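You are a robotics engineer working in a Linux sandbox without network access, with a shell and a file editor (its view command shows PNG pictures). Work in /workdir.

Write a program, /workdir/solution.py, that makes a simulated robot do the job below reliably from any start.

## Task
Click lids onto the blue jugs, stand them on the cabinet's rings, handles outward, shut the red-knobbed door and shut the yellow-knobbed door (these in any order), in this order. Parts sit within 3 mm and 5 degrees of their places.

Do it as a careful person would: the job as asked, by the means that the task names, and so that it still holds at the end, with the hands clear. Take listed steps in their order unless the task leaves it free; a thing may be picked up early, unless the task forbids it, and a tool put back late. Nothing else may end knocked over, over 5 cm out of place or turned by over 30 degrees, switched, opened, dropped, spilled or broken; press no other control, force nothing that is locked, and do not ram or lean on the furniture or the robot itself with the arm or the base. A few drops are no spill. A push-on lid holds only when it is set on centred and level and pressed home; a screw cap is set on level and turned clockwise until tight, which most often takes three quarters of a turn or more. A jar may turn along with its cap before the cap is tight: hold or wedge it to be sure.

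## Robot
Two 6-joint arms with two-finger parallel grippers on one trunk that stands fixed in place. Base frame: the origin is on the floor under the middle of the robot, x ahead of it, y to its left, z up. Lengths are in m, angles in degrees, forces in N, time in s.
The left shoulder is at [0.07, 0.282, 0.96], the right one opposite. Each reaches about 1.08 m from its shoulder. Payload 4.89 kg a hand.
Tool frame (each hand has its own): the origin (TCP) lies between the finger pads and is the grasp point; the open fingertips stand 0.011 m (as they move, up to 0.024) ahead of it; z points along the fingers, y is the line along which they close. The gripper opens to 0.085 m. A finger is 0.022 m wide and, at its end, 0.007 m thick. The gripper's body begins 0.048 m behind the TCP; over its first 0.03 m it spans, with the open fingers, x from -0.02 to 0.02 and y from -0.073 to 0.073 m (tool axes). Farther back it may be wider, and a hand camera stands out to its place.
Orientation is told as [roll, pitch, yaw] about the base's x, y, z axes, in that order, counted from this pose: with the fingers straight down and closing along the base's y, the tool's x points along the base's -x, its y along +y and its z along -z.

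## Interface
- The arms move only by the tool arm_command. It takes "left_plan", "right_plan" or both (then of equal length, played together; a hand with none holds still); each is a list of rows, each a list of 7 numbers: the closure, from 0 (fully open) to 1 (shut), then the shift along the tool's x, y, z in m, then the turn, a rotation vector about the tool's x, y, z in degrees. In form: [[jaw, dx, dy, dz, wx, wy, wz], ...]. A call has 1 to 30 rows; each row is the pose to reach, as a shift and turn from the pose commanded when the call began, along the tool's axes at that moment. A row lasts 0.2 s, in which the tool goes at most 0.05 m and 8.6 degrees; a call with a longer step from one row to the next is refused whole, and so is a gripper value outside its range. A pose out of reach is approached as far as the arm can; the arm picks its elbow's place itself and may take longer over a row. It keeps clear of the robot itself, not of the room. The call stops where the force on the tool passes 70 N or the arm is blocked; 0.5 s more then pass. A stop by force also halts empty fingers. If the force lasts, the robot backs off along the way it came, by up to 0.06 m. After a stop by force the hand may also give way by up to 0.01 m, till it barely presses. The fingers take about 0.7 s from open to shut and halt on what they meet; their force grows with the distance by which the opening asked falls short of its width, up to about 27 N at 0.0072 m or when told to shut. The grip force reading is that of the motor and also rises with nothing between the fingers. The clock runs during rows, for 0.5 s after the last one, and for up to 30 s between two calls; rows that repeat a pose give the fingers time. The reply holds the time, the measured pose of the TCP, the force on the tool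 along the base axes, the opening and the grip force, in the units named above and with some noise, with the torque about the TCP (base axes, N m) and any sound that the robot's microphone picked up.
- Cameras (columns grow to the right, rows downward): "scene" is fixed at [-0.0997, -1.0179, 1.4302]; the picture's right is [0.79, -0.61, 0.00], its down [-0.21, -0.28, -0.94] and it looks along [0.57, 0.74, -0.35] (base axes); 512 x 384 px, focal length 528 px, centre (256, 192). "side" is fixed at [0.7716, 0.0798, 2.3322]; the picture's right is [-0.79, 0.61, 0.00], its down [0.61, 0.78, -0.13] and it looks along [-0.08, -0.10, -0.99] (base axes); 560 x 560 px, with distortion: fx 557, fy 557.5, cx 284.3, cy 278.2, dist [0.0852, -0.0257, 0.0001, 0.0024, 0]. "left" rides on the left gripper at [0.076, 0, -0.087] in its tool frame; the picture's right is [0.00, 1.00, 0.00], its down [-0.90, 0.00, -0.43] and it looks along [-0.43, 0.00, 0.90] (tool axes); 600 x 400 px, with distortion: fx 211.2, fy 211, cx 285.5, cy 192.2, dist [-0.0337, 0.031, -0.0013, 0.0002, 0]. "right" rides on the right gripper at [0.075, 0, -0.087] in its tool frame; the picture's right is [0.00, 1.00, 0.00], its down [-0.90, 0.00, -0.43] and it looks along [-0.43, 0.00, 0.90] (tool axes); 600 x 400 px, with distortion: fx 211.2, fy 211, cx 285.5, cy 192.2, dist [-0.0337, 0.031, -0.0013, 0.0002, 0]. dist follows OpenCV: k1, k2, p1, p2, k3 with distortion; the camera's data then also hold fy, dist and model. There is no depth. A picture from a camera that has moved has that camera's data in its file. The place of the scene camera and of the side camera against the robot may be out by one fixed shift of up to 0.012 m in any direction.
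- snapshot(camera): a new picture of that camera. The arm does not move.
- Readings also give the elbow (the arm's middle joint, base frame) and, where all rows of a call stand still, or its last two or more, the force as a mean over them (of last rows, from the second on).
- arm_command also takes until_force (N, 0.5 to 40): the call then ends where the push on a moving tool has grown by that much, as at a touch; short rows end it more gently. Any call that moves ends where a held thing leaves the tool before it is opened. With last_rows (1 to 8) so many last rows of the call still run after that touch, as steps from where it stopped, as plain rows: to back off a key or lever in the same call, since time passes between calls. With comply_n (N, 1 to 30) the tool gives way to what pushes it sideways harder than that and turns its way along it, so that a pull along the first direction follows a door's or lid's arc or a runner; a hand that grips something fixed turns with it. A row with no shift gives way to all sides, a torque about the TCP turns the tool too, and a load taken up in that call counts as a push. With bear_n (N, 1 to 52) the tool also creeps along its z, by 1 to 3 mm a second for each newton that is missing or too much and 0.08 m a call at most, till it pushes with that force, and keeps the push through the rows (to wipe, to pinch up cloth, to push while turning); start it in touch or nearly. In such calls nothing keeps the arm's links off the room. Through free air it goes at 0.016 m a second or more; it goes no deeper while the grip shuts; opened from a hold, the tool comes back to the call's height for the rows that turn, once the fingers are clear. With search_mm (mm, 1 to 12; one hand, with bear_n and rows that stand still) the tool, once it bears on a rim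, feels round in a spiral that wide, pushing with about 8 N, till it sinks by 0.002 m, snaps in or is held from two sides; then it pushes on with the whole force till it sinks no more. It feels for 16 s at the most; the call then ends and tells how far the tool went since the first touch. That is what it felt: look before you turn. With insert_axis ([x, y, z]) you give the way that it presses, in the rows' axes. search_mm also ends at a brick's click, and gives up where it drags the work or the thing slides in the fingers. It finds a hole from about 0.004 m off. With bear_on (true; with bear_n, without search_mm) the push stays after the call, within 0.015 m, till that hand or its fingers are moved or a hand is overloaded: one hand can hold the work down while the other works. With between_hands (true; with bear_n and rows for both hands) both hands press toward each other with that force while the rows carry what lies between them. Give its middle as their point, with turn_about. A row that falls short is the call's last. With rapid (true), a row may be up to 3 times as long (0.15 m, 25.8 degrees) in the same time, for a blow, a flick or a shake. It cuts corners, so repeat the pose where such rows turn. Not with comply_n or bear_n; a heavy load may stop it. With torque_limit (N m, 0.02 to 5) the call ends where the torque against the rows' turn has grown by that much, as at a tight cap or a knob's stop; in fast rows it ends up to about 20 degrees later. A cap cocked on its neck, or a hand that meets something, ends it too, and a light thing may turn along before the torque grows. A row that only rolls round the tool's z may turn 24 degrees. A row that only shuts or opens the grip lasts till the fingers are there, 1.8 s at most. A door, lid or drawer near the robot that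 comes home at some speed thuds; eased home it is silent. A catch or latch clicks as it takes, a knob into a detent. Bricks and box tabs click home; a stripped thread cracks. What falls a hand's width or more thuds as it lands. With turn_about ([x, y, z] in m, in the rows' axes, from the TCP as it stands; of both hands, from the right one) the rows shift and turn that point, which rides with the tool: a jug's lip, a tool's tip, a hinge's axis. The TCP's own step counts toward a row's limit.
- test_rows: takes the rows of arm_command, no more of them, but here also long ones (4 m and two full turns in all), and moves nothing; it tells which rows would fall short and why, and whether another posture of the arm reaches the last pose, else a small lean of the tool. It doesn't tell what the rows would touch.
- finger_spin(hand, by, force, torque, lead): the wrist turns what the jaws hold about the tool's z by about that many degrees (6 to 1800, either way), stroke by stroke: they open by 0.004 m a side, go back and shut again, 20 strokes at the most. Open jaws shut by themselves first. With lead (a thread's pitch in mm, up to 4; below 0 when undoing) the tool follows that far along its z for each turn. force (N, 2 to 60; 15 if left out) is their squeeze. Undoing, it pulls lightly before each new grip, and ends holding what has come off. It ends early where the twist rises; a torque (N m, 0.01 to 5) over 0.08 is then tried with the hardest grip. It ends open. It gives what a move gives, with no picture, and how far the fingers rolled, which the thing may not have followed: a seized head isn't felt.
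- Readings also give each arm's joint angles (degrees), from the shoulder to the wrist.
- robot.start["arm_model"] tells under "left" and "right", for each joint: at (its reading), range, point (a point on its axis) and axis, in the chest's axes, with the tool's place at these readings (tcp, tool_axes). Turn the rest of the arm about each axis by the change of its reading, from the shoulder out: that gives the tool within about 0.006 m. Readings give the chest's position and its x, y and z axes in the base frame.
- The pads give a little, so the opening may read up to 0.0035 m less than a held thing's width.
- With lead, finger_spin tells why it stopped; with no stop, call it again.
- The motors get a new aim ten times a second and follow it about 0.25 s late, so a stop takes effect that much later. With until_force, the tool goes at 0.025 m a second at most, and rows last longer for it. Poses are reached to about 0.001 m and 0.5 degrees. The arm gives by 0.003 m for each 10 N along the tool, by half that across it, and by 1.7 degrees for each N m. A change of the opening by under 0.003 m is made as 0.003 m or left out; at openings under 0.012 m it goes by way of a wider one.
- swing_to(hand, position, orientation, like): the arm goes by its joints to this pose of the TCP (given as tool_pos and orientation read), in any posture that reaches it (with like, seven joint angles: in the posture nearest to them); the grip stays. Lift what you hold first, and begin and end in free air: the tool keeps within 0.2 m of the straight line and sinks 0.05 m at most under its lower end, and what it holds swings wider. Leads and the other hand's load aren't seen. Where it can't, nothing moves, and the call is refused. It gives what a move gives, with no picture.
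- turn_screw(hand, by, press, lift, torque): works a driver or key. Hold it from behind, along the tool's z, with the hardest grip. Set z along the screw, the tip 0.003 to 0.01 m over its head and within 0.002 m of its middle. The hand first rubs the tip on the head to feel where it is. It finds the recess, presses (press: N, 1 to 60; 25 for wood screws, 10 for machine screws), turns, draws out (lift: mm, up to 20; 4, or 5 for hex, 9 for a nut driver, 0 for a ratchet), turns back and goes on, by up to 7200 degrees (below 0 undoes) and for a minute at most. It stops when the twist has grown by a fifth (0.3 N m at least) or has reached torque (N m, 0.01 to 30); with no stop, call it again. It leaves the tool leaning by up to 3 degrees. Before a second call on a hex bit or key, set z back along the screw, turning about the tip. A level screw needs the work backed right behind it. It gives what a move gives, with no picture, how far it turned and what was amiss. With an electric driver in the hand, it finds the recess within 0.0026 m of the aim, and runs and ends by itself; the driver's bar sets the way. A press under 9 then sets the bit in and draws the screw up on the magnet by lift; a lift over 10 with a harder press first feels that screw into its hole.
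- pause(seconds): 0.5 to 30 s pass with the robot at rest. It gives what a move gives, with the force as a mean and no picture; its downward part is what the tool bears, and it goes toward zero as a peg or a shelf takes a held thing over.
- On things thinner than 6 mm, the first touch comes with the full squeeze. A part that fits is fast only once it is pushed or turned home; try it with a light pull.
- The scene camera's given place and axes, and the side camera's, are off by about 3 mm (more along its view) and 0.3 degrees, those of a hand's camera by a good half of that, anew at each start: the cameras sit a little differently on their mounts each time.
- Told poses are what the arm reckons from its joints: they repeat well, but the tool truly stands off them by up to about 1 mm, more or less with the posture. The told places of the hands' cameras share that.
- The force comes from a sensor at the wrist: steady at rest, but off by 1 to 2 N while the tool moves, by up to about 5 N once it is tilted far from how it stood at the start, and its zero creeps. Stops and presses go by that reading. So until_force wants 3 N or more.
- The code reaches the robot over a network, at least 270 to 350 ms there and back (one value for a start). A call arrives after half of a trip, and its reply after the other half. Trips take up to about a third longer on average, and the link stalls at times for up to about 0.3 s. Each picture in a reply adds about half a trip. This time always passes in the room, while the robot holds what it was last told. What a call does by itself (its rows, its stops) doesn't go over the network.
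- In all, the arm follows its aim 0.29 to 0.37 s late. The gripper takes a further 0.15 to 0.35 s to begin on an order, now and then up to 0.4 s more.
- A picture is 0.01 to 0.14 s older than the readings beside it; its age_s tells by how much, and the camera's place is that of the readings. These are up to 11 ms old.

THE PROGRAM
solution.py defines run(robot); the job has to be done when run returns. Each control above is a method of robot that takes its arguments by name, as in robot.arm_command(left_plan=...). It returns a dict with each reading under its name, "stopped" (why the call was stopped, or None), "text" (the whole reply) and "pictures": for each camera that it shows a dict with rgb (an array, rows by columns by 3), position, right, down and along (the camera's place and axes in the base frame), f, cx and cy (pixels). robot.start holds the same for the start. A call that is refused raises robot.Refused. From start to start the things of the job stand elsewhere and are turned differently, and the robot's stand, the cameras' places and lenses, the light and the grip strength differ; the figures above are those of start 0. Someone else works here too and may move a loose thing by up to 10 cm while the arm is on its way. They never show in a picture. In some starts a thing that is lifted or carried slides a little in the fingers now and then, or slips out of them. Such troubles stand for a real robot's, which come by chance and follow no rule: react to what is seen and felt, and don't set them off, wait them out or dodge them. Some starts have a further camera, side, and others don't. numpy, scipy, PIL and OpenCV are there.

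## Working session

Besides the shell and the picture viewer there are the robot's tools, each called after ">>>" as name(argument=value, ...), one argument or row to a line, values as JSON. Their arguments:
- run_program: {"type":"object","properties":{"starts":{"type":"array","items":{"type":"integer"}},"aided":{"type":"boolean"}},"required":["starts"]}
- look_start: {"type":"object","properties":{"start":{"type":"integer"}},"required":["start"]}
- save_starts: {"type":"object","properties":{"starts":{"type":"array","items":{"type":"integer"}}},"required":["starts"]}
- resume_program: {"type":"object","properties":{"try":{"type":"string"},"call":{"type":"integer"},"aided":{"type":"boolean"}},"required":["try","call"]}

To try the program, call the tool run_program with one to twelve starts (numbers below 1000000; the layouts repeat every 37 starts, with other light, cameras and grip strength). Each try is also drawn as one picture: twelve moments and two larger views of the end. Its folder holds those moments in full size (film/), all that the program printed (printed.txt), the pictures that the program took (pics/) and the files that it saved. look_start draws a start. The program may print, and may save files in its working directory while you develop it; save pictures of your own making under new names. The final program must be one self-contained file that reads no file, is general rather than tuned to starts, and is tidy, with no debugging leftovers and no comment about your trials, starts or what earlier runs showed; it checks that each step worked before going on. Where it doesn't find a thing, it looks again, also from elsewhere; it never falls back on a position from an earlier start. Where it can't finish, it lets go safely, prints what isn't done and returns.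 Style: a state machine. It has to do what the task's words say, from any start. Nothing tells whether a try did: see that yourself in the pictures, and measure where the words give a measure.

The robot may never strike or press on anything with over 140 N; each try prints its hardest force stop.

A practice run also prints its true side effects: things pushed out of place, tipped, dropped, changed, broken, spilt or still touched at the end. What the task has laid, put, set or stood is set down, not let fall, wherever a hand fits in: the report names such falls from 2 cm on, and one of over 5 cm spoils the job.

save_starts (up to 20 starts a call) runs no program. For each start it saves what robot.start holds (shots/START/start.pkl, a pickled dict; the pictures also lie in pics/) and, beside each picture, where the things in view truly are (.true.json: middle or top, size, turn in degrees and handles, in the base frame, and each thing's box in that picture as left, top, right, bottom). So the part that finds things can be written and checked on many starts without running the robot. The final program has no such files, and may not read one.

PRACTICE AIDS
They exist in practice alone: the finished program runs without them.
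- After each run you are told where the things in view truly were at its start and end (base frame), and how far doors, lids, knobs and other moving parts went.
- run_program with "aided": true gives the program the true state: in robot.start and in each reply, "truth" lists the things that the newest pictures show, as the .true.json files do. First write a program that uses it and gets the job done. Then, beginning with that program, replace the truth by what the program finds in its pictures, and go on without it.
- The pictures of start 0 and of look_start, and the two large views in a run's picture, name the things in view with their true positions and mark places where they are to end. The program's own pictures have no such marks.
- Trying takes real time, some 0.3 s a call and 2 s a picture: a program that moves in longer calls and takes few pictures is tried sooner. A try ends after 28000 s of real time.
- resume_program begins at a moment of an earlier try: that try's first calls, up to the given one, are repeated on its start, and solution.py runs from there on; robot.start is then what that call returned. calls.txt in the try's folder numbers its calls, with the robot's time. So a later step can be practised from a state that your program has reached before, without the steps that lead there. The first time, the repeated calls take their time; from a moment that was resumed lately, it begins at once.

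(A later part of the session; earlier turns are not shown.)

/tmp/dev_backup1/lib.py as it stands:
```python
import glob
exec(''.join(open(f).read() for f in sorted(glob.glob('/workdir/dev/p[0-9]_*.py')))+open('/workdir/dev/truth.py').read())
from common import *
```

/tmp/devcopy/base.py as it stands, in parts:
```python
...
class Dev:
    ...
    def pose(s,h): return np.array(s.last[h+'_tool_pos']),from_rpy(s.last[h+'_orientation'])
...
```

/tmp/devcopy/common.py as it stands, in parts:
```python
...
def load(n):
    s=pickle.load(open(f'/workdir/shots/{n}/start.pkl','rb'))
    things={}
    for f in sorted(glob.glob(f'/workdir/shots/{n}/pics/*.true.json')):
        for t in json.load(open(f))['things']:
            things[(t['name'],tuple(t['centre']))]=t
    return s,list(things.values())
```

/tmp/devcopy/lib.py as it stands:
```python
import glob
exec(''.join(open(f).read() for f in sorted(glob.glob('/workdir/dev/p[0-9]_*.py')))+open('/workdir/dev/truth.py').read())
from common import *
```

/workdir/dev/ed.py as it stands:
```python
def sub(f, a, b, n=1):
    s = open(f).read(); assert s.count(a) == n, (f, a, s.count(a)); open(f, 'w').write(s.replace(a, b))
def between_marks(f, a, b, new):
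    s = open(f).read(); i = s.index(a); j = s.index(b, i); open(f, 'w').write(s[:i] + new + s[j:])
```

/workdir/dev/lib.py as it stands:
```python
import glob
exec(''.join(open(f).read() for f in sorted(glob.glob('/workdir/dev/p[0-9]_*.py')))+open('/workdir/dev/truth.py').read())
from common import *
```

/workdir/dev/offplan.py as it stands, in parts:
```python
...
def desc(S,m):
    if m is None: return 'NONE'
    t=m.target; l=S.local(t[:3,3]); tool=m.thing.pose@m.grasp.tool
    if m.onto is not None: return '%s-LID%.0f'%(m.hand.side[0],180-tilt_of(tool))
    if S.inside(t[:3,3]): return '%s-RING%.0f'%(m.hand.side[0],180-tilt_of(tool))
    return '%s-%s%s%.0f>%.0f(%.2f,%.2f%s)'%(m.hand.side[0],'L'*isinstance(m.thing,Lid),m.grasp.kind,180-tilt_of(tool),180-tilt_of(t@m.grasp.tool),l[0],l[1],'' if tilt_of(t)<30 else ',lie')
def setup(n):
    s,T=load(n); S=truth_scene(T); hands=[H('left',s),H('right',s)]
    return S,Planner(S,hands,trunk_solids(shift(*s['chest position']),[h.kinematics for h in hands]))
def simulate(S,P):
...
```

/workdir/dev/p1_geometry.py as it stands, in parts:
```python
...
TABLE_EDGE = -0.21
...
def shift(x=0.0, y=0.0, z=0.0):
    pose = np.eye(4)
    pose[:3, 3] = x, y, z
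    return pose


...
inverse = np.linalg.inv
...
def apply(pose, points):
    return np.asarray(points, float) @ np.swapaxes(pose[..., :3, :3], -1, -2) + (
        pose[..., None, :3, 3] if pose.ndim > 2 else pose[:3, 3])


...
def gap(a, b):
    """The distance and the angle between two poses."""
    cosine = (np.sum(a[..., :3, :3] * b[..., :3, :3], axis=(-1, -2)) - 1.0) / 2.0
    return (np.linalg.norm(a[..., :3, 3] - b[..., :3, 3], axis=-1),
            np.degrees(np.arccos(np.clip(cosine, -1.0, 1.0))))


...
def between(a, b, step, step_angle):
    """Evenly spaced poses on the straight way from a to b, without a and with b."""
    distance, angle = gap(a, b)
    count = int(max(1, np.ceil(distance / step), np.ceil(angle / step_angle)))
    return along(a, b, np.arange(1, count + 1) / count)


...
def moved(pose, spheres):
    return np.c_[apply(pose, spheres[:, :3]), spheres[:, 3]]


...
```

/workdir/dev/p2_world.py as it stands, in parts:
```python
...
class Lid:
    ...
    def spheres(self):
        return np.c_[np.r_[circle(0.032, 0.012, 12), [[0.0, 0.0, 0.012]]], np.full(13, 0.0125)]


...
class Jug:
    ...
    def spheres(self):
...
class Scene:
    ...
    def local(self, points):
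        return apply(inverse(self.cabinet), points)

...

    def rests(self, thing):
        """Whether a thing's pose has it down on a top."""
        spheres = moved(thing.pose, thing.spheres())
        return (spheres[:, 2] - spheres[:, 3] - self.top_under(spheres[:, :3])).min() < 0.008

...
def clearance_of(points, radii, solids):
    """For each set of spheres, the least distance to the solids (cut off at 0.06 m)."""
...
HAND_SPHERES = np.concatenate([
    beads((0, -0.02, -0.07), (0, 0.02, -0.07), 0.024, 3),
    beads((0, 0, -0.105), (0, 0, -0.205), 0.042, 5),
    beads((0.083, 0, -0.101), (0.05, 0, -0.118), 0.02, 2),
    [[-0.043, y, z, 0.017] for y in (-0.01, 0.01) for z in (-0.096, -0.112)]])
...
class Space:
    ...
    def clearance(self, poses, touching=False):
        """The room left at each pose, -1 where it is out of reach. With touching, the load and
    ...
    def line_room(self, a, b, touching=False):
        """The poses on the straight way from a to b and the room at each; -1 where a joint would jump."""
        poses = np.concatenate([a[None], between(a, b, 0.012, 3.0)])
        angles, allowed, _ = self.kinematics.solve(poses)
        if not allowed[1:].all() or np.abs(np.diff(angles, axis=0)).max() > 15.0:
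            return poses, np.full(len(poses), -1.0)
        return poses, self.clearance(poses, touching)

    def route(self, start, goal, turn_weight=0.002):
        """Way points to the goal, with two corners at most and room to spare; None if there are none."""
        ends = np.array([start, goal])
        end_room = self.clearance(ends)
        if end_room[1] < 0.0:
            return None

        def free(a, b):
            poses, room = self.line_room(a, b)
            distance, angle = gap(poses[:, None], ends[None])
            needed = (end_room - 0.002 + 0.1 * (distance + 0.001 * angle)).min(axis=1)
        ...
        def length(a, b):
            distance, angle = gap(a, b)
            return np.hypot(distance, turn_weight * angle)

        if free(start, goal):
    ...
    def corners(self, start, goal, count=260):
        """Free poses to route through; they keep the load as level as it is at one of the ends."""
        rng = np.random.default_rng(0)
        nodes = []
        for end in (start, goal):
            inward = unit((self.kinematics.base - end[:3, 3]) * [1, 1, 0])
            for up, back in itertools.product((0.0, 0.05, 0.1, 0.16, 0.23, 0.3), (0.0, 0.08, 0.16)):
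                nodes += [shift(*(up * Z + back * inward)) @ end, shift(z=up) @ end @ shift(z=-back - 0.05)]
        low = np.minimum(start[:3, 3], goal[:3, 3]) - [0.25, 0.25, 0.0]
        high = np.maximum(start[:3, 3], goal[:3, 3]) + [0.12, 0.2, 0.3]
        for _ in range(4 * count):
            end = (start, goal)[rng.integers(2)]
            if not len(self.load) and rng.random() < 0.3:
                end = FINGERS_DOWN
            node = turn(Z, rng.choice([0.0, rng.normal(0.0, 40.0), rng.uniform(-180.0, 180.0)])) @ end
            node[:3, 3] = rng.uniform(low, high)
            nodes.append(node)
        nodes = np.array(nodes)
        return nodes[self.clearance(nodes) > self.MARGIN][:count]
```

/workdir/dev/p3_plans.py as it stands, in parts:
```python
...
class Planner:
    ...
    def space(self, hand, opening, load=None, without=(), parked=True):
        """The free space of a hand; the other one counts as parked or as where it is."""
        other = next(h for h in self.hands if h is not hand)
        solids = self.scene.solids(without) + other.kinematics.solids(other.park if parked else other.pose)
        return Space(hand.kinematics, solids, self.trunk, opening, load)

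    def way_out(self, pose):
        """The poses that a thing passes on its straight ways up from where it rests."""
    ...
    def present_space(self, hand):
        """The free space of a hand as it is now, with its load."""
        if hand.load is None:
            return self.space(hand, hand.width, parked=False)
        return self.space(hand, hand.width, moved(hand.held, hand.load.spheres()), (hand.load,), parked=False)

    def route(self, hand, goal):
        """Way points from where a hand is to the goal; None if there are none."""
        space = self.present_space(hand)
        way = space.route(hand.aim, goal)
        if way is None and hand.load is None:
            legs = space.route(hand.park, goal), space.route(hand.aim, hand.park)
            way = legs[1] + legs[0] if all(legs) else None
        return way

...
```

```bash
cd /workdir/runs; grep -vE "^\s+(#|locate|held|ring|foot|lowered|feel|off ring|take|carry|seat_lid|press_lid|set_down|shelve|centre|choose)" 018_start82/log.txt | cut -c1-230 | tail -62
```

```text
APPROACH #218 t=477 real=646 right Jug shelve 65>65 (0.37,-0.13)>(0.11,0.09)  c2.6
APPROACH #251 t=551 real=759 left Jug tab 0>0 (-0.37,-0.14)>(-0.37,-0.06)  c4.2
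APPROACH #272 t=600 real=816 right Jug shelve 65>65 (-0.37,-0.06)>(-0.11,0.09)  c2.6
TROUBLE take the right arm was stopped: stopped in row 5 (right hand): the held thing left the tool; the commanded pose is now the measured one
 recover #285 t=638 real=843 
 survey #290 t=653 real=852 
    door red 91.20299590675363 [91.2]
    door yellow 110.17016139306992 [112.0]
  stock from 8 views; doors {'red': 91.20299590675363, 'yellow': 110.17016139306992} cabinet [815.5  86.2 720.9] -45.0 [([0.685, 0.216, 0.722], 91.2), ([0.944, -0.043, 0.722], 112.0)]
     Jug [ 0.2 93.4 10.2] kept 54.12985706955925 True err [-0.9 -1.5 -1.5] [-1.2 -1.9 -1. ] dyaw 0 tilt 0/0
     Jug [111.7  94.   10.2] kept 133.93028626618343 True err [ 0.4 -0.9 -1.4] [-0.9 -1.2 -0.9] dyaw 0 tilt 0/0
    door red 91.20299590675363 [91.2]
    door yellow 110.31453248865712 [112.0]
  stock from 16 views; doors {'red': 91.20299590675363, 'yellow': 110.31453248865712} cabinet [815.5  86.2 720.9] -45.0 [([0.685, 0.216, 0.722], 91.2), ([0.944, -0.043, 0.722], 112.0), ([1.554, -0.41, 0.727], 0.0)]
     Jug [ 0.9 93.3 10.2] kept 54.12985706955925 True err [-0.5 -2.  -1.5] [-1.1 -2.1 -1. ] dyaw -0 tilt 0/0
     Jug [111.6  92.8  10.2] kept 133.93028626618343 True err [-0.3 -1.9 -1.4] [-0.7 -3.1 -0.9] dyaw 1 tilt 0/0
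     Jug [-298.8 -254.1   36.7]  -118.42351617812736 True err [-15.5  26.6  -2.9] [-79.5 117.2 -12.4] dyaw 16 tilt 85/87
APPROACH #329 t=748 real=1021 left Jug flat 41>35 (-0.30,-0.25)>(-0.32,-0.15) lie c4.8
TROUBLE take the fingers met something on their way in
 recover #338 t=788 real=1053 
 survey #341 t=797 real=1060 
    door red 91.12347241608441 [91.2]
    door yellow 110.12942463463389 [112.0]
  stock from 8 views; doors {'red': 91.12347241608441, 'yellow': 110.12942463463389} cabinet [815.5  86.2 720.9] -45.0 [([0.685, 0.216, 0.722], 91.2), ([0.944, -0.043, 0.722], 112.0)]
     Jug [ 0.6 93.1 10.2] kept 54.12985706955925 True err [-0.9 -1.9 -1.5] [-1.5 -2.  -1. ] dyaw -0 tilt 0/0
     Jug [111.5  93.7  10.2] kept 133.93028626618343 True err [ 0.2 -1.1 -1.4] [-0.8 -1.7 -0.9] dyaw 0 tilt 0/0
     Jug [-299.7 -257.5   34.6] kept -118.42351617812736 True err [-18.1  24.6  -2.4] [-80.  115.2 -12.6] dyaw 19 tilt 85/84
APPROACH #361 t=835 real=1140 right Jug flat 35>24 (-0.30,-0.26)>(-0.32,-0.15) lie c5.2
TROUBLE take the fingers met something on their way in
 recover #371 t=875 real=1171 
 survey #376 t=890 real=1182 
    door red 91.03841113695795 [91.2]
    door yellow 109.9888939664192 [112.0]
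  stock from 8 views; doors {'red': 91.03841113695795, 'yellow': 109.9888939664192} cabinet [815.5  86.2 720.9] -45.0 [([0.685, 0.216, 0.722], 91.2), ([0.944, -0.043, 0.722], 112.0)]
     Jug [ 0.5 93.4 10.2] kept 54.12985706955925 True err [-0.7 -1.6 -1.5] [-1.3 -1.7 -1. ] dyaw -0 tilt 0/0
     Jug [111.8  93.9  10.2] kept 133.93028626618343 True err [ 0.4 -1.1 -1.4] [-0.8 -1.5 -0.9] dyaw 0 tilt 0/0
     Jug [-299.5 -257.6   34.9] kept -118.42351617812736 True err [-16.8  22.9  -5.1] [-73.9 107.5 -24.7] dyaw 16 tilt 85/85
APPROACH #395 t=927 real=1235 left Jug body 46>24 (-0.30,-0.26)>(-0.32,-0.15) lie c6.7
APPROACH #419 t=988 real=1292 left Jug flat 36>35 (-0.31,-0.15)>(-0.32,-0.07) lie c6.3
TROUBLE take the fingers met something on their way in
 recover #427 t=1007 real=1309 
 survey #429 t=1014 real=1315 
    door red 90.98348053096723 [91.0]
    door yellow 110.28503401780269 [112.0]
  stock from 8 views; doors {'red': 90.98348053096723, 'yellow': 110.28503401780269} cabinet [815.5  86.2 720.9] -45.0 [([0.685, 0.216, 0.722], 91.0), ([0.944, -0.043, 0.722], 112.0)]
     Jug [ 0.3 93.4 10.2] kept 54.12985706955925 True err [-0.9 -1.6 -1.5] [-1.3 -1.9 -1. ] dyaw -0 tilt 0/0
     Jug [111.7  93.8  10.2] kept 133.93028626618343 True err [ 0.2 -1.1 -1.4] [-1.1 -1.5 -0.9] dyaw 0 tilt 0/0
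     Jug [-308.7 -148.4   36.8] kept -118.42351617812736 True err [-24.6  17.7  -3.7] [-112.3   78.3  -16. ] dyaw 14 tilt 86/86
APPROACH #448 t=1051 real=1366 left Jug body 14>4 (-0.31,-0.15)>(-0.25,0.08) lie c7.1
TROUBLE take a jug is not where it was
 recover #458 t=1090 real=1396 
 survey #461 t=1102 real=1405 
    door red 91.05505127293262 [91.0]
    door yellow 110.14231860439567 [112.0]
  stock from 8 views; doors {'red': 91.05505127293262, 'yellow': 110.14231860439567} cabinet [815.5  86.2 720.9] -45.0 [([0.685, 0.216, 0.722], 91.0), ([0.944, -0.043, 0.722], 112.0)]
     Jug [ 0.5 93.4 10.2] kept 54.12985706955925 True err [-0.7 -1.6 -1.5] [-1.2 -1.8 -1. ] dyaw -0 tilt 0/0
     Jug [111.8  94.1  10.2] kept 133.93028626618343 True err [ 0.6 -1.  -1.4] [-0.6 -1.5 -0.9] dyaw 0 tilt 0/0
     Jug [-308.7 -148.3   35.8]  -118.42351617812736 True err [ 0.6  0.4 -0.6] [ 1.  -0.3 -0.3] dyaw -2 tilt 86/85
APPROACH #481 t=1140 real=1454 left Jug body 5>4 (-0.31,-0.15)>(-0.32,-0.01) lie c7.9
TIME CAP
 finish #497 t=1191 real=1507 
END {'move': 15, 'seat': 1, 'slide': 1, 'trouble': 5} real=1538
```

```bash
cd /workdir/dev; cat > q16.py <<'EOF'
from offplan import *
import offplan
def path_stats(S,P,m):
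    hand,thing,grasp=m.hand,m.thing,m.grasp
    loaded=P.space(hand,grasp.width,moved(inverse(grasp.tool),thing.spheres()),(thing,))
    start,end=(P.way_out(p)[-1]@grasp.tool for p in (thing.pose,m.target))
    way=[start]+loaded.route(start,end)
    poses=np.concatenate([between(a,b,0.01,5) for a,b in zip(way,way[1:])])@inverse(grasp.tool)
    mid=S.local(apply(poses,apply(inverse(thing.pose),thing.middle))[:,0] if False else np.array([apply(p,apply(inverse(thing.pose),thing.middle)) for p in poses]))
    foot=S.local(poses[:,:3,3])
    return len(mid),mid[:,1].min(),np.mean(mid[:,1]<-0.19),foot[:,2].max(),foot[:,2].mean()
for n in map(int,sys.argv[1:]):
    S,P=setup(n); nm=P.next_move
    def next_move():
        m=nm()
        if m: print(n,'%-34s'%desc(S,m),'from(%.2f,%.2f)'%tuple(S.local(m.thing.middle)[:2]),'len %3d minv %.2f off %.2f maxz %.2f meanz %.2f'%path_stats(S,P,m),flush=True)
        return m
    P.next_move=next_move; simulate(S,P)
EOF
export OMP_NUM_THREADS=1; (timeout 500 python3 q16.py 1 2 4 26 > c0.txt 2>&1 &) ; timeout 500 python3 q16.py 8 9 20 > c1.txt 2>&1; sleep 15; cat c0.txt c1.txt
```

```text
1 r-LID0                             from(-0.12,-0.11) len  59 minv -0.11 off 0.00 maxz 0.30 meanz 0.21
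1 r-LID15                            from(0.00,-0.11) len  65 minv -0.11 off 0.00 maxz 0.30 meanz 0.21
1 r-rim30>30(0.00,-0.09)             from(0.41,-0.00) len  73 minv -0.31 off 0.48 maxz 0.16 meanz 0.09
1 r-LID0                             from(0.13,-0.12) len  29 minv -0.12 off 0.00 maxz 0.18 meanz 0.14
1 l-tab0>0(0.00,-0.09)               from(0.00,-0.09) len  30 minv -0.09 off 0.00 maxz 0.03 meanz 0.03
1 r-RING65                           from(0.00,-0.09) len   6 minv -0.08 off 0.00 maxz 0.03 meanz 0.03
1 l-tab0>0(-0.11,-0.09)              from(-0.34,0.13) len  90 minv -0.09 off 0.00 maxz 0.29 meanz 0.20
1 r-RING65                           from(-0.11,-0.09) len  12 minv -0.08 off 0.00 maxz 0.03 meanz 0.03
1 l-tab0>0(-0.11,-0.09)              from(-0.40,-0.02) len  69 minv -0.31 off 0.57 maxz 0.05 meanz 0.04
1 r-RING65                           from(-0.11,-0.09) len  17 minv -0.08 off 0.00 maxz 0.03 meanz 0.03
2 r-LID15                            from(-0.13,-0.16) len  64 minv -0.19 off 0.00 maxz 0.33 meanz 0.22
2 r-LID0                             from(0.12,-0.11) len  71 minv -0.29 off 0.59 maxz 0.27 meanz 0.17
2 r-LID15                            from(0.00,-0.11) len  69 minv -0.15 off 0.00 maxz 0.36 meanz 0.23
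2 l-handle10>10(-0.11,-0.09)         from(-0.31,0.07) len  78 minv -0.09 off 0.00 maxz 0.32 meanz 0.19
2 r-RING65                           from(-0.11,-0.09) len  12 minv -0.08 off 0.00 maxz 0.03 meanz 0.03
2 l-tab0>0(-0.11,-0.09)              from(-0.35,-0.14) len  71 minv -0.35 off 0.70 maxz 0.15 meanz 0.10
2 r-RING65                           from(-0.11,-0.09) len   2 minv -0.08 off 0.00 maxz 0.03 meanz 0.03
2 r-RING55                           from(0.41,-0.06) len  61 minv -0.28 off 0.48 maxz 0.05 meanz 0.04
4 r-LID15                            from(-0.12,-0.11) len  61 minv -0.11 off 0.00 maxz 0.33 meanz 0.23
4 r-LID15                            from(0.00,-0.11) len  64 minv -0.30 off 0.62 maxz 0.20 meanz 0.14
4 r-LID0                             from(0.13,-0.12) len  69 minv -0.25 off 0.57 maxz 0.17 meanz 0.13
4 r-tab15>15(0.00,-0.08)             from(-0.26,0.07) len  79 minv -0.11 off 0.00 maxz 0.31 meanz 0.19
4 r-RING65                           from(0.00,-0.08) len   6 minv -0.08 off 0.00 maxz 0.03 meanz 0.03
4 r-tab15>15(0.11,-0.08)             from(0.34,-0.08) len  62 minv -0.29 off 0.53 maxz 0.14 meanz 0.09
4 r-RING65                           from(0.11,-0.08) len   2 minv -0.08 off 0.00 maxz 0.03 meanz 0.03
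4 l-tab0>0(-0.37,-0.06)              from(-0.40,-0.10) len  51 minv -0.10 off 0.00 maxz 0.05 meanz 0.04
4 r-RING65                           from(-0.37,-0.06) len  56 minv -0.27 off 0.55 maxz 0.08 meanz 0.06
26 r-LID0                             from(0.00,-0.11) len  61 minv -0.11 off 0.00 maxz 0.30 meanz 0.21
26 l-LID15                            from(-0.12,-0.11) len  64 minv -0.11 off 0.00 maxz 0.30 meanz 0.21
26 l-handle10>10(-0.11,-0.09)         from(-0.43,-0.07) len  65 minv -0.27 off 0.46 maxz 0.14 meanz 0.11
26 l-LID0                             from(0.13,-0.11) len  35 minv -0.11 off 0.00 maxz 0.19 meanz 0.14
26 r-RING65                           from(-0.11,-0.09) len  12 minv -0.08 off 0.00 maxz 0.03 meanz 0.03
26 r-tab28>28(0.11,-0.08)             from(0.33,-0.01) len  69 minv -0.26 off 0.39 maxz 0.15 meanz 0.09
26 l-RING65                           from(0.11,-0.08) len   6 minv -0.08 off 0.00 maxz 0.03 meanz 0.03
8 r-LID0                             from(-0.12,-0.12) len  50 minv -0.27 off 0.74 maxz 0.17 meanz 0.13
8 r-LID15                            from(-0.00,-0.12) len  60 minv -0.11 off 0.00 maxz 0.30 meanz 0.21
8 r-shelve65>65(0.37,-0.06)          from(0.42,-0.07) len   6 minv -0.06 off 0.00 maxz 0.03 meanz 0.03
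8 r-LID28                            from(0.12,-0.13) len  57 minv -0.14 off 0.00 maxz 0.29 meanz 0.21
8 l-tab0>0(-0.00,-0.09)              from(-0.30,-0.00) len  78 minv -0.09 off 0.00 maxz 0.30 meanz 0.19
8 r-RING65                           from(-0.00,-0.09) len   2 minv -0.08 off 0.00 maxz 0.03 meanz 0.03
8 l-tab0>0(-0.37,-0.06)              from(-0.37,-0.14) len  18 minv -0.14 off 0.00 maxz 0.03 meanz 0.03
8 r-RING65                           from(0.37,-0.06) len  65 minv -0.32 off 0.57 maxz 0.08 meanz 0.07
8 r-RING65                           from(-0.37,-0.06) len  56 minv -0.27 off 0.55 maxz 0.08 meanz 0.06
9 r-LID0                             from(-0.13,-0.11) len  51 minv -0.32 off 0.73 maxz 0.17 meanz 0.13
9 r-LID0                             from(0.11,-0.16) len  53 minv -0.28 off 0.66 maxz 0.26 meanz 0.18
9 r-LID15                            from(-0.00,-0.16) len  68 minv -0.15 off 0.00 maxz 0.30 meanz 0.22
9 l-tab0>0(0.00,-0.08)               from(-0.33,0.12) len  82 minv -0.10 off 0.00 maxz 0.33 meanz 0.20
9 r-RING65                           from(0.00,-0.08) len   2 minv -0.08 off 0.00 maxz 0.03 meanz 0.03
9 r-tab0>0(-0.11,-0.08)              from(-0.35,-0.15) len  61 minv -0.30 off 0.74 maxz 0.11 meanz 0.08
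9 r-RING65                           from(-0.11,-0.08) len  12 minv -0.08 off 0.00 maxz 0.03 meanz 0.03
9 r-tab15>15(0.11,-0.08)             from(0.38,-0.13) len  60 minv -0.35 off 0.67 maxz 0.12 meanz 0.08
9 r-RING65                           from(0.11,-0.08) len   2 minv -0.08 off 0.00 maxz 0.03 meanz 0.03
20 r-LID0                             from(-0.12,-0.11) len  58 minv -0.11 off 0.00 maxz 0.30 meanz 0.21
20 r-LID28                            from(0.12,-0.16) len  59 minv -0.28 off 0.59 maxz 0.20 meanz 0.15
20 l-shelve65>65(-0.30,0.08)          from(-0.41,0.09) len  11 minv 0.08 off 0.00 maxz 0.03 meanz 0.03
20 r-LID15                            from(0.00,-0.08) len  63 minv -0.08 off 0.00 maxz 0.30 meanz 0.22
20 l-tab0>0(-0.11,-0.08)              from(-0.30,0.08) len  76 minv -0.08 off 0.00 maxz 0.33 meanz 0.20
20 r-RING65                           from(-0.11,-0.08) len   8 minv -0.08 off 0.00 maxz 0.03 meanz 0.03
20 r-tab28>28(0.11,-0.08)             from(0.39,-0.01) len  69 minv -0.31 off 0.58 maxz 0.08 meanz 0.06
20 r-RING65                           from(0.11,-0.08) len  13 minv -0.08 off 0.00 maxz 0.03 meanz 0.03
20 l-tab0>0(-0.11,-0.08)              from(-0.39,-0.04) len  72 minv -0.31 off 0.58 maxz 0.12 meanz 0.08
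20 r-RING65                           from(-0.11,-0.08) len  12 minv -0.08 off 0.00 maxz 0.03 meanz 0.03
```

```bash
cd /workdir/dev; cp -r /workdir/dev /workdir/bak_0800 2>/dev/null; rm -f /workdir/bak_0800/*.png; cat > e1.py <<'EOF'
from ed import *
sub('p2_world.py','''    def route(self, start, goal, turn_weight=0.002):
        """Way points to the goal, with two corners at most and room to spare; None if there are none."""
''','''    def route(self, start, goal, toll=None):
        """Way points to the goal, with two corners at most and room to spare; None if there are none.
        The toll tells by how much a stretch counts longer where the load passes given points."""
''')
sub('p2_world.py','''            return np.hypot(distance, turn_weight * angle)
''','''            if toll is None:
                return np.hypot(distance, 0.002 * angle)
            here, there = (pose[..., :3, :] @ np.r_[self.load[:, :3].mean(axis=0), 1.0] for pose in (a, b))
            tolls = [toll(here + part * (there - here)) for part in np.arange(0.1, 1.0, 0.2)]
            return np.hypot(distance, 0.002 * angle) + distance * np.mean(tolls, axis=0)
''')
sub('p2_world.py','''            for up, back in itertools.product((0.0, 0.05, 0.1, 0.16, 0.23, 0.3), (0.0, 0.08, 0.16)):
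                nodes += [shift(*(up * Z + back * inward)) @ end, shift(z=up) @ end @ shift(z=-back - 0.05)]
''','''            for up, back in itertools.product((0.0, 0.05, 0.1, 0.16, 0.23, 0.27, 0.3), (-0.05, 0.0, 0.08, 0.16)):
                nodes += [shift(*(up * Z + back * inward)) @ end, shift(z=up) @ end @ shift(z=-back - 0.05)]
''')
sub('p2_world.py','''    def rests(self, thing):''','''    def edge_toll(self, points):
        """What it costs to carry a thing through each point: much near and beyond the table's edge."""
        _, y, z = np.moveaxis(self.local(points), -1, 0)
        return 8.0 * special.expit((TABLE_EDGE + 0.25 * z - y) / 0.025)

    def rests(self, thing):''')
sub('p3_plans.py','''        """Way points from where a hand is to the goal; None if there are none."""
        space = self.present_space(hand)
        way = space.route(hand.aim, goal)
        if way is None and hand.load is None:
''','''        """Way points from where a hand is to the goal, over the table with a load; None if there are none."""
        space = self.present_space(hand)
        if hand.load is not None:
            return space.route(hand.aim, goal, self.scene.edge_toll) or space.route(hand.aim, goal)
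        way = space.route(hand.aim, goal)
        if way is None:
''')
sub('q16.py','way=[start]+loaded.route(start,end)','t=time.time(); way=[start]+(loaded.route(start,end,S.edge_toll) or (print("  plain") or loaded.route(start,end))); print("%.1fs"%(time.time()-t),end=" ")')
EOF
python3 e1.py; export OMP_NUM_THREADS=1; (timeout 500 python3 q16.py 1 2 4 26 > c0.txt 2>&1 &) ; timeout 500 python3 q16.py 8 9 20 > c1.txt 2>&1; sleep 25; cat c0.txt c1.txt | grep -v "len  *[0-9] \|len  [12][0-9] "
```

```text
3.1s 1 r-LID0                             from(-0.12,-0.11) len  63 minv -0.11 off 0.00 maxz 0.32 meanz 0.22
5.8s 1 r-LID15                            from(0.00,-0.11) len  71 minv -0.11 off 0.00 maxz 0.36 meanz 0.23
7.6s 1 r-rim30>30(0.00,-0.09)             from(0.41,-0.00) len  87 minv -0.15 off 0.00 maxz 0.33 meanz 0.20
0.0s 1 l-tab0>0(0.00,-0.09)               from(0.00,-0.09) len  30 minv -0.09 off 0.00 maxz 0.03 meanz 0.03
  plain
25.2s 1 l-handle40>40(-0.11,-0.09)         from(-0.34,0.13) len  83 minv -0.10 off 0.00 maxz 0.33 meanz 0.19
  plain
19.4s 1 r-tab0>0(-0.11,-0.09)              from(-0.40,-0.02) len  65 minv -0.26 off 0.49 maxz 0.11 meanz 0.09
4.0s 2 r-LID15                            from(-0.13,-0.16) len  69 minv -0.16 off 0.00 maxz 0.29 meanz 0.22
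1.4s 2 r-LID0                             from(0.12,-0.11) len  80 minv -0.14 off 0.00 maxz 0.34 meanz 0.23
2.9s 2 r-LID15                            from(0.00,-0.11) len  91 minv -0.11 off 0.00 maxz 0.43 meanz 0.28
  plain
22.3s 2 l-flat35>35(-0.11,-0.09)           from(-0.31,0.07) len  80 minv -0.09 off 0.00 maxz 0.32 meanz 0.20
7.8s 2 l-tab0>0(-0.11,-0.09)              from(-0.35,-0.14) len 100 minv -0.13 off 0.00 maxz 0.32 meanz 0.21
7.0s 2 r-RING55                           from(0.41,-0.06) len  84 minv -0.07 off 0.00 maxz 0.33 meanz 0.21
2.7s 4 r-LID15                            from(-0.12,-0.11) len  64 minv -0.11 off 0.00 maxz 0.33 meanz 0.24
2.2s 4 r-LID15                            from(0.00,-0.11) len  68 minv -0.14 off 0.00 maxz 0.33 meanz 0.22
3.2s 4 r-LID0                             from(0.13,-0.12) len  86 minv -0.11 off 0.00 maxz 0.39 meanz 0.23
8.8s 4 r-tab15>15(0.00,-0.08)             from(-0.26,0.07) len  79 minv -0.11 off 0.00 maxz 0.31 meanz 0.19
9.1s 4 r-tab15>15(0.11,-0.08)             from(0.34,-0.08) len  62 minv -0.29 off 0.53 maxz 0.14 meanz 0.09
0.5s 4 l-tab0>0(-0.37,-0.06)              from(-0.40,-0.10) len  51 minv -0.10 off 0.00 maxz 0.05 meanz 0.04
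7.6s 4 r-RING65                           from(-0.37,-0.06) len  86 minv -0.07 off 0.00 maxz 0.30 meanz 0.21
1.9s 8 r-LID0                             from(-0.12,-0.12) len  67 minv -0.14 off 0.00 maxz 0.30 meanz 0.23
3.5s 8 r-LID15                            from(-0.00,-0.12) len  61 minv -0.11 off 0.00 maxz 0.30 meanz 0.21
2.4s 8 r-LID28                            from(0.12,-0.13) len  61 minv -0.13 off 0.00 maxz 0.30 meanz 0.22
8.2s 8 l-tab0>0(-0.00,-0.09)              from(-0.30,-0.00) len  80 minv -0.09 off 0.00 maxz 0.32 meanz 0.19
6.3s 8 r-RING65                           from(0.37,-0.06) len  79 minv -0.07 off 0.00 maxz 0.33 meanz 0.20
8.3s 8 r-RING65                           from(-0.37,-0.06) len  79 minv -0.07 off 0.00 maxz 0.30 meanz 0.20
2.3s 9 r-LID0                             from(-0.13,-0.11) len  64 minv -0.15 off 0.00 maxz 0.30 meanz 0.22
2.8s 9 r-LID0                             from(0.11,-0.16) len  63 minv -0.19 off 0.00 maxz 0.30 meanz 0.22
4.2s 9 r-LID15                            from(-0.00,-0.16) len  73 minv -0.15 off 0.00 maxz 0.29 meanz 0.23
8.7s 9 r-tab0>0(-0.11,-0.08)              from(-0.30,0.08) len  79 minv -0.08 off 0.00 maxz 0.30 meanz 0.19
8.4s 9 r-tab0>0(-0.11,-0.08)              from(-0.35,-0.15) len  81 minv -0.15 off 0.00 maxz 0.30 meanz 0.20
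```

```bash
cd /workdir/dev; grep -n -A18 "^def clearance_of" p2_world.py; cat > e1.py <<'EOF'
from ed import *
between_marks('p2_world.py','''    def route(self, start, goal, toll=None):''','''    def corners(self''','''    def blocked(self, a, b):
        """Whether the hand or the load plainly runs into a solid between poses a and b; one of them is many."""
        probes = np.r_[HAND_SPHERES[[1, 4]], self.load[:1]]
        points = np.linspace(*np.broadcast_arrays(apply(a, probes[:, :3]), apply(b, probes[:, :3])), 12, axis=1)
        return clearance_of(points[:, 1:-1].reshape(len(points), -1, 3), np.tile(probes[:, 3], 10), self.solids) < -0.01

    def length(self, a, b, toll):
        """How long the straight ways from a to b count, with the toll for where the load passes."""
        distance, angle = gap(a, b)
        if toll is None:
            return np.hypot(distance, 0.002 * angle)
        here, there = (pose[..., :3, :] @ np.r_[self.load[:, :3].mean(axis=0), 1.0] for pose in (a, b))
        tolls = [toll(here + part * (there - here)) for part in np.arange(0.1, 1.0, 0.2)]
        return np.hypot(distance, 0.002 * angle) + distance * np.mean(tolls, axis=0)

    def route(self, start, goal, toll=None):
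        """Way points to the goal, with two corners at most and room to spare; None if there are none."""
        ends = np.array([start, goal])
        end_room = self.clearance(ends)
        if end_room[1] < 0.0:
            return None

        def free(a, b):
            poses, room = self.line_room(a, b)
            distance, angle = gap(poses[:, None], ends[None])
            needed = (end_room - 0.002 + 0.1 * (distance + 0.001 * angle)).min(axis=1)
            return bool(np.all(room[1:] >= np.clip(needed[1:], -0.01, self.MARGIN)))

        if free(start, goal):
            return [goal]
        nodes = self.corners(start, goal)
        if not len(nodes):
            return None
        first, last = (np.where(self.blocked(end, nodes), np.inf, self.length(end, nodes, toll)) for end in ends)
        cost = first[:, None] + self.length(nodes[:, None], nodes[None], toll) + last[None] + 0.05
        cost[np.diag_indices(len(nodes))] -= 0.05
        cost[gap(nodes[:, None], nodes[None])[1] > 170.0] = np.inf
        leaves, arrives = {}, {}
        for _ in range(1500):
            i, j = np.unravel_index(np.argmin(cost), cost.shape)
            if cost[i, j] == np.inf:
                break
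            if i not in leaves:
                leaves[i] = free(start, nodes[i])
                cost[i, self.blocked(nodes[i], nodes) if leaves[i] else slice(None)] = np.inf
            elif j not in arrives:
                arrives[j] = free(nodes[j], goal)
                cost[:, j] += 0.0 if arrives[j] else np.inf
            elif i == j or free(nodes[i], nodes[j]):
                return [nodes[i], goal] if i == j else [nodes[i], nodes[j], goal]
            else:
                cost[i, j] = np.inf
        return None

''')
EOF
python3 e1.py; export OMP_NUM_THREADS=1; (timeout 500 python3 q16.py 1 2 4 26 > c0.txt 2>&1 &) ; timeout 500 python3 q16.py 8 9 20 > c1.txt 2>&1; sleep 25; cat c0.txt c1.txt | grep -v "len  *[0-9] \|len  [12][0-9] "
```

```text
218:def clearance_of(points, radii, solids):
219-    """For each set of spheres, the least distance to the solids (cut off at 0.06 m)."""
220-    points, radii = points.astype(np.float32), radii.astype(np.float32)
221-    least = np.full(len(points), 0.06, np.float32)
222-    if not points.size:
223-        return least
224-    middle = (points.min(axis=1) + points.max(axis=1)) / 2
225-    extent = (np.linalg.norm(points - middle[:, None], axis=2) + radii).max(axis=1)
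226-    for solid in solids:
227-        near = np.flatnonzero(solid.distance(middle) - extent < least)
228-        if near.size:
229-            least[near] = np.minimum(least[near], (solid.distance(points[near]) - radii).min(axis=1))
230-    return least
231-
232-
233-# ------------------------------------------------------------------------------ the robot's model
234-
235-FULL_OPENING = 0.085
236-
0.8s 1 r-LID0                             from(-0.12,-0.11) len  63 minv -0.11 off 0.00 maxz 0.32 meanz 0.22
2.9s 1 r-LID15                            from(0.00,-0.11) len  71 minv -0.11 off 0.00 maxz 0.36 meanz 0.23
1.2s 1 r-rim30>30(0.00,-0.09)             from(0.41,-0.00) len  87 minv -0.15 off 0.00 maxz 0.33 meanz 0.20
0.0s 1 l-tab0>0(0.00,-0.09)               from(0.00,-0.09) len  30 minv -0.09 off 0.00 maxz 0.03 meanz 0.03
2.5s 1 l-tab0>0(-0.11,-0.09)              from(-0.34,0.13) len  87 minv -0.09 off 0.00 maxz 0.33 meanz 0.21
1.9s 1 l-tab0>0(-0.11,-0.09)              from(-0.40,-0.02) len  80 minv -0.09 off 0.00 maxz 0.31 meanz 0.20
1.2s 2 r-LID15                            from(-0.13,-0.16) len  69 minv -0.16 off 0.00 maxz 0.29 meanz 0.22
1.0s 2 r-LID0                             from(0.12,-0.11) len  80 minv -0.14 off 0.00 maxz 0.34 meanz 0.23
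1.8s 2 r-LID15                            from(0.00,-0.11) len  91 minv -0.11 off 0.00 maxz 0.43 meanz 0.28
1.9s 2 l-tab0>0(-0.11,-0.09)              from(-0.31,0.07) len  88 minv -0.09 off 0.00 maxz 0.33 meanz 0.21
0.9s 2 l-tab0>0(-0.11,-0.09)              from(-0.35,-0.14) len 100 minv -0.13 off 0.00 maxz 0.32 meanz 0.21
0.9s 2 r-RING55                           from(0.41,-0.06) len  84 minv -0.07 off 0.00 maxz 0.33 meanz 0.21
1.0s 4 r-LID15                            from(-0.12,-0.11) len  64 minv -0.11 off 0.00 maxz 0.33 meanz 0.24
1.3s 4 r-LID15                            from(0.00,-0.11) len  68 minv -0.14 off 0.00 maxz 0.33 meanz 0.22
1.3s 4 r-LID0                             from(0.13,-0.12) len  86 minv -0.11 off 0.00 maxz 0.39 meanz 0.23
2.0s 4 l-tab15>15(0.00,-0.08)             from(-0.26,0.07) len  81 minv -0.09 off 0.00 maxz 0.31 meanz 0.20
0.9s 4 r-tab15>15(0.11,-0.08)             from(0.34,-0.08) len  62 minv -0.29 off 0.53 maxz 0.14 meanz 0.09
0.6s 4 l-tab0>0(-0.37,-0.06)              from(-0.40,-0.10) len  51 minv -0.10 off 0.00 maxz 0.05 meanz 0.04
0.9s 4 r-RING65                           from(-0.37,-0.06) len  86 minv -0.07 off 0.00 maxz 0.30 meanz 0.21
2.8s 26 r-LID0                             from(0.00,-0.11) len  69 minv -0.11 off 0.00 maxz 0.39 meanz 0.23
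1.1s 26 l-LID15                            from(-0.12,-0.11) len  64 minv -0.11 off 0.00 maxz 0.30 meanz 0.21
1.0s 26 l-handle10>10(-0.11,-0.09)         from(-0.43,-0.07) len  83 minv -0.08 off 0.00 maxz 0.30 meanz 0.20
0.2s 26 l-LID0                             from(0.13,-0.11) len  35 minv -0.11 off 0.00 maxz 0.19 meanz 0.14
1.6s 26 r-tab0>0(0.11,-0.08)               from(0.33,-0.01) len  76 minv -0.09 off 0.00 maxz 0.29 meanz 0.20
1.1s 26 l-shelve65>65(-0.11,-0.09)         from(-0.38,0.10) len  75 minv -0.08 off 0.00 maxz 0.32 meanz 0.19
0.6s 8 r-LID0                             from(-0.12,-0.12) len  67 minv -0.14 off 0.00 maxz 0.30 meanz 0.23
1.4s 8 r-LID15                            from(-0.00,-0.12) len  61 minv -0.11 off 0.00 maxz 0.30 meanz 0.21
1.0s 8 r-LID28                            from(0.12,-0.13) len  61 minv -0.13 off 0.00 maxz 0.30 meanz 0.22
1.0s 8 l-tab0>0(-0.00,-0.09)              from(-0.30,-0.00) len  80 minv -0.09 off 0.00 maxz 0.32 meanz 0.19
0.6s 8 r-RING65                           from(0.37,-0.06) len  79 minv -0.07 off 0.00 maxz 0.33 meanz 0.20
1.0s 8 r-RING65                           from(-0.37,-0.06) len  79 minv -0.07 off 0.00 maxz 0.30 meanz 0.20
0.9s 9 r-LID0                             from(-0.13,-0.11) len  64 minv -0.15 off 0.00 maxz 0.30 meanz 0.22
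2.3s 9 r-LID0                             from(0.11,-0.16) len  63 minv -0.19 off 0.00 maxz 0.30 meanz 0.22
2.1s 9 r-LID15                            from(-0.00,-0.16) len  73 minv -0.15 off 0.00 maxz 0.29 meanz 0.23
2.4s 9 l-tab0>0(-0.11,-0.08)              from(-0.33,0.12) len  85 minv -0.08 off 0.00 maxz 0.33 meanz 0.21
0.9s 9 r-tab0>0(-0.11,-0.08)              from(-0.35,-0.15) len  81 minv -0.15 off 0.00 maxz 0.30 meanz 0.20
0.6s 9 r-tab15>15(0.11,-0.08)             from(0.38,-0.13) len  74 minv -0.13 off 0.00 maxz 0.30 meanz 0.20
0.8s 20 r-LID0                             from(-0.12,-0.11) len  66 minv -0.11 off 0.00 maxz 0.30 meanz 0.23
1.1s 20 r-LID28                            from(0.12,-0.16) len  71 minv -0.16 off 0.00 maxz 0.34 meanz 0.23
1.2s 20 r-LID15                            from(0.00,-0.08) len  63 minv -0.08 off 0.00 maxz 0.30 meanz 0.22
2.2s 20 l-tab0>0(-0.11,-0.08)              from(-0.30,0.08) len  84 minv -0.08 off 0.00 maxz 0.33 meanz 0.21
0.6s 20 r-tab28>28(0.11,-0.08)             from(0.39,-0.01) len  77 minv -0.10 off 0.00 maxz 0.33 meanz 0.20
1.5s 20 l-tab0>0(-0.11,-0.08)              from(-0.39,-0.04) len  79 minv -0.08 off 0.00 maxz 0.31 meanz 0.20
```

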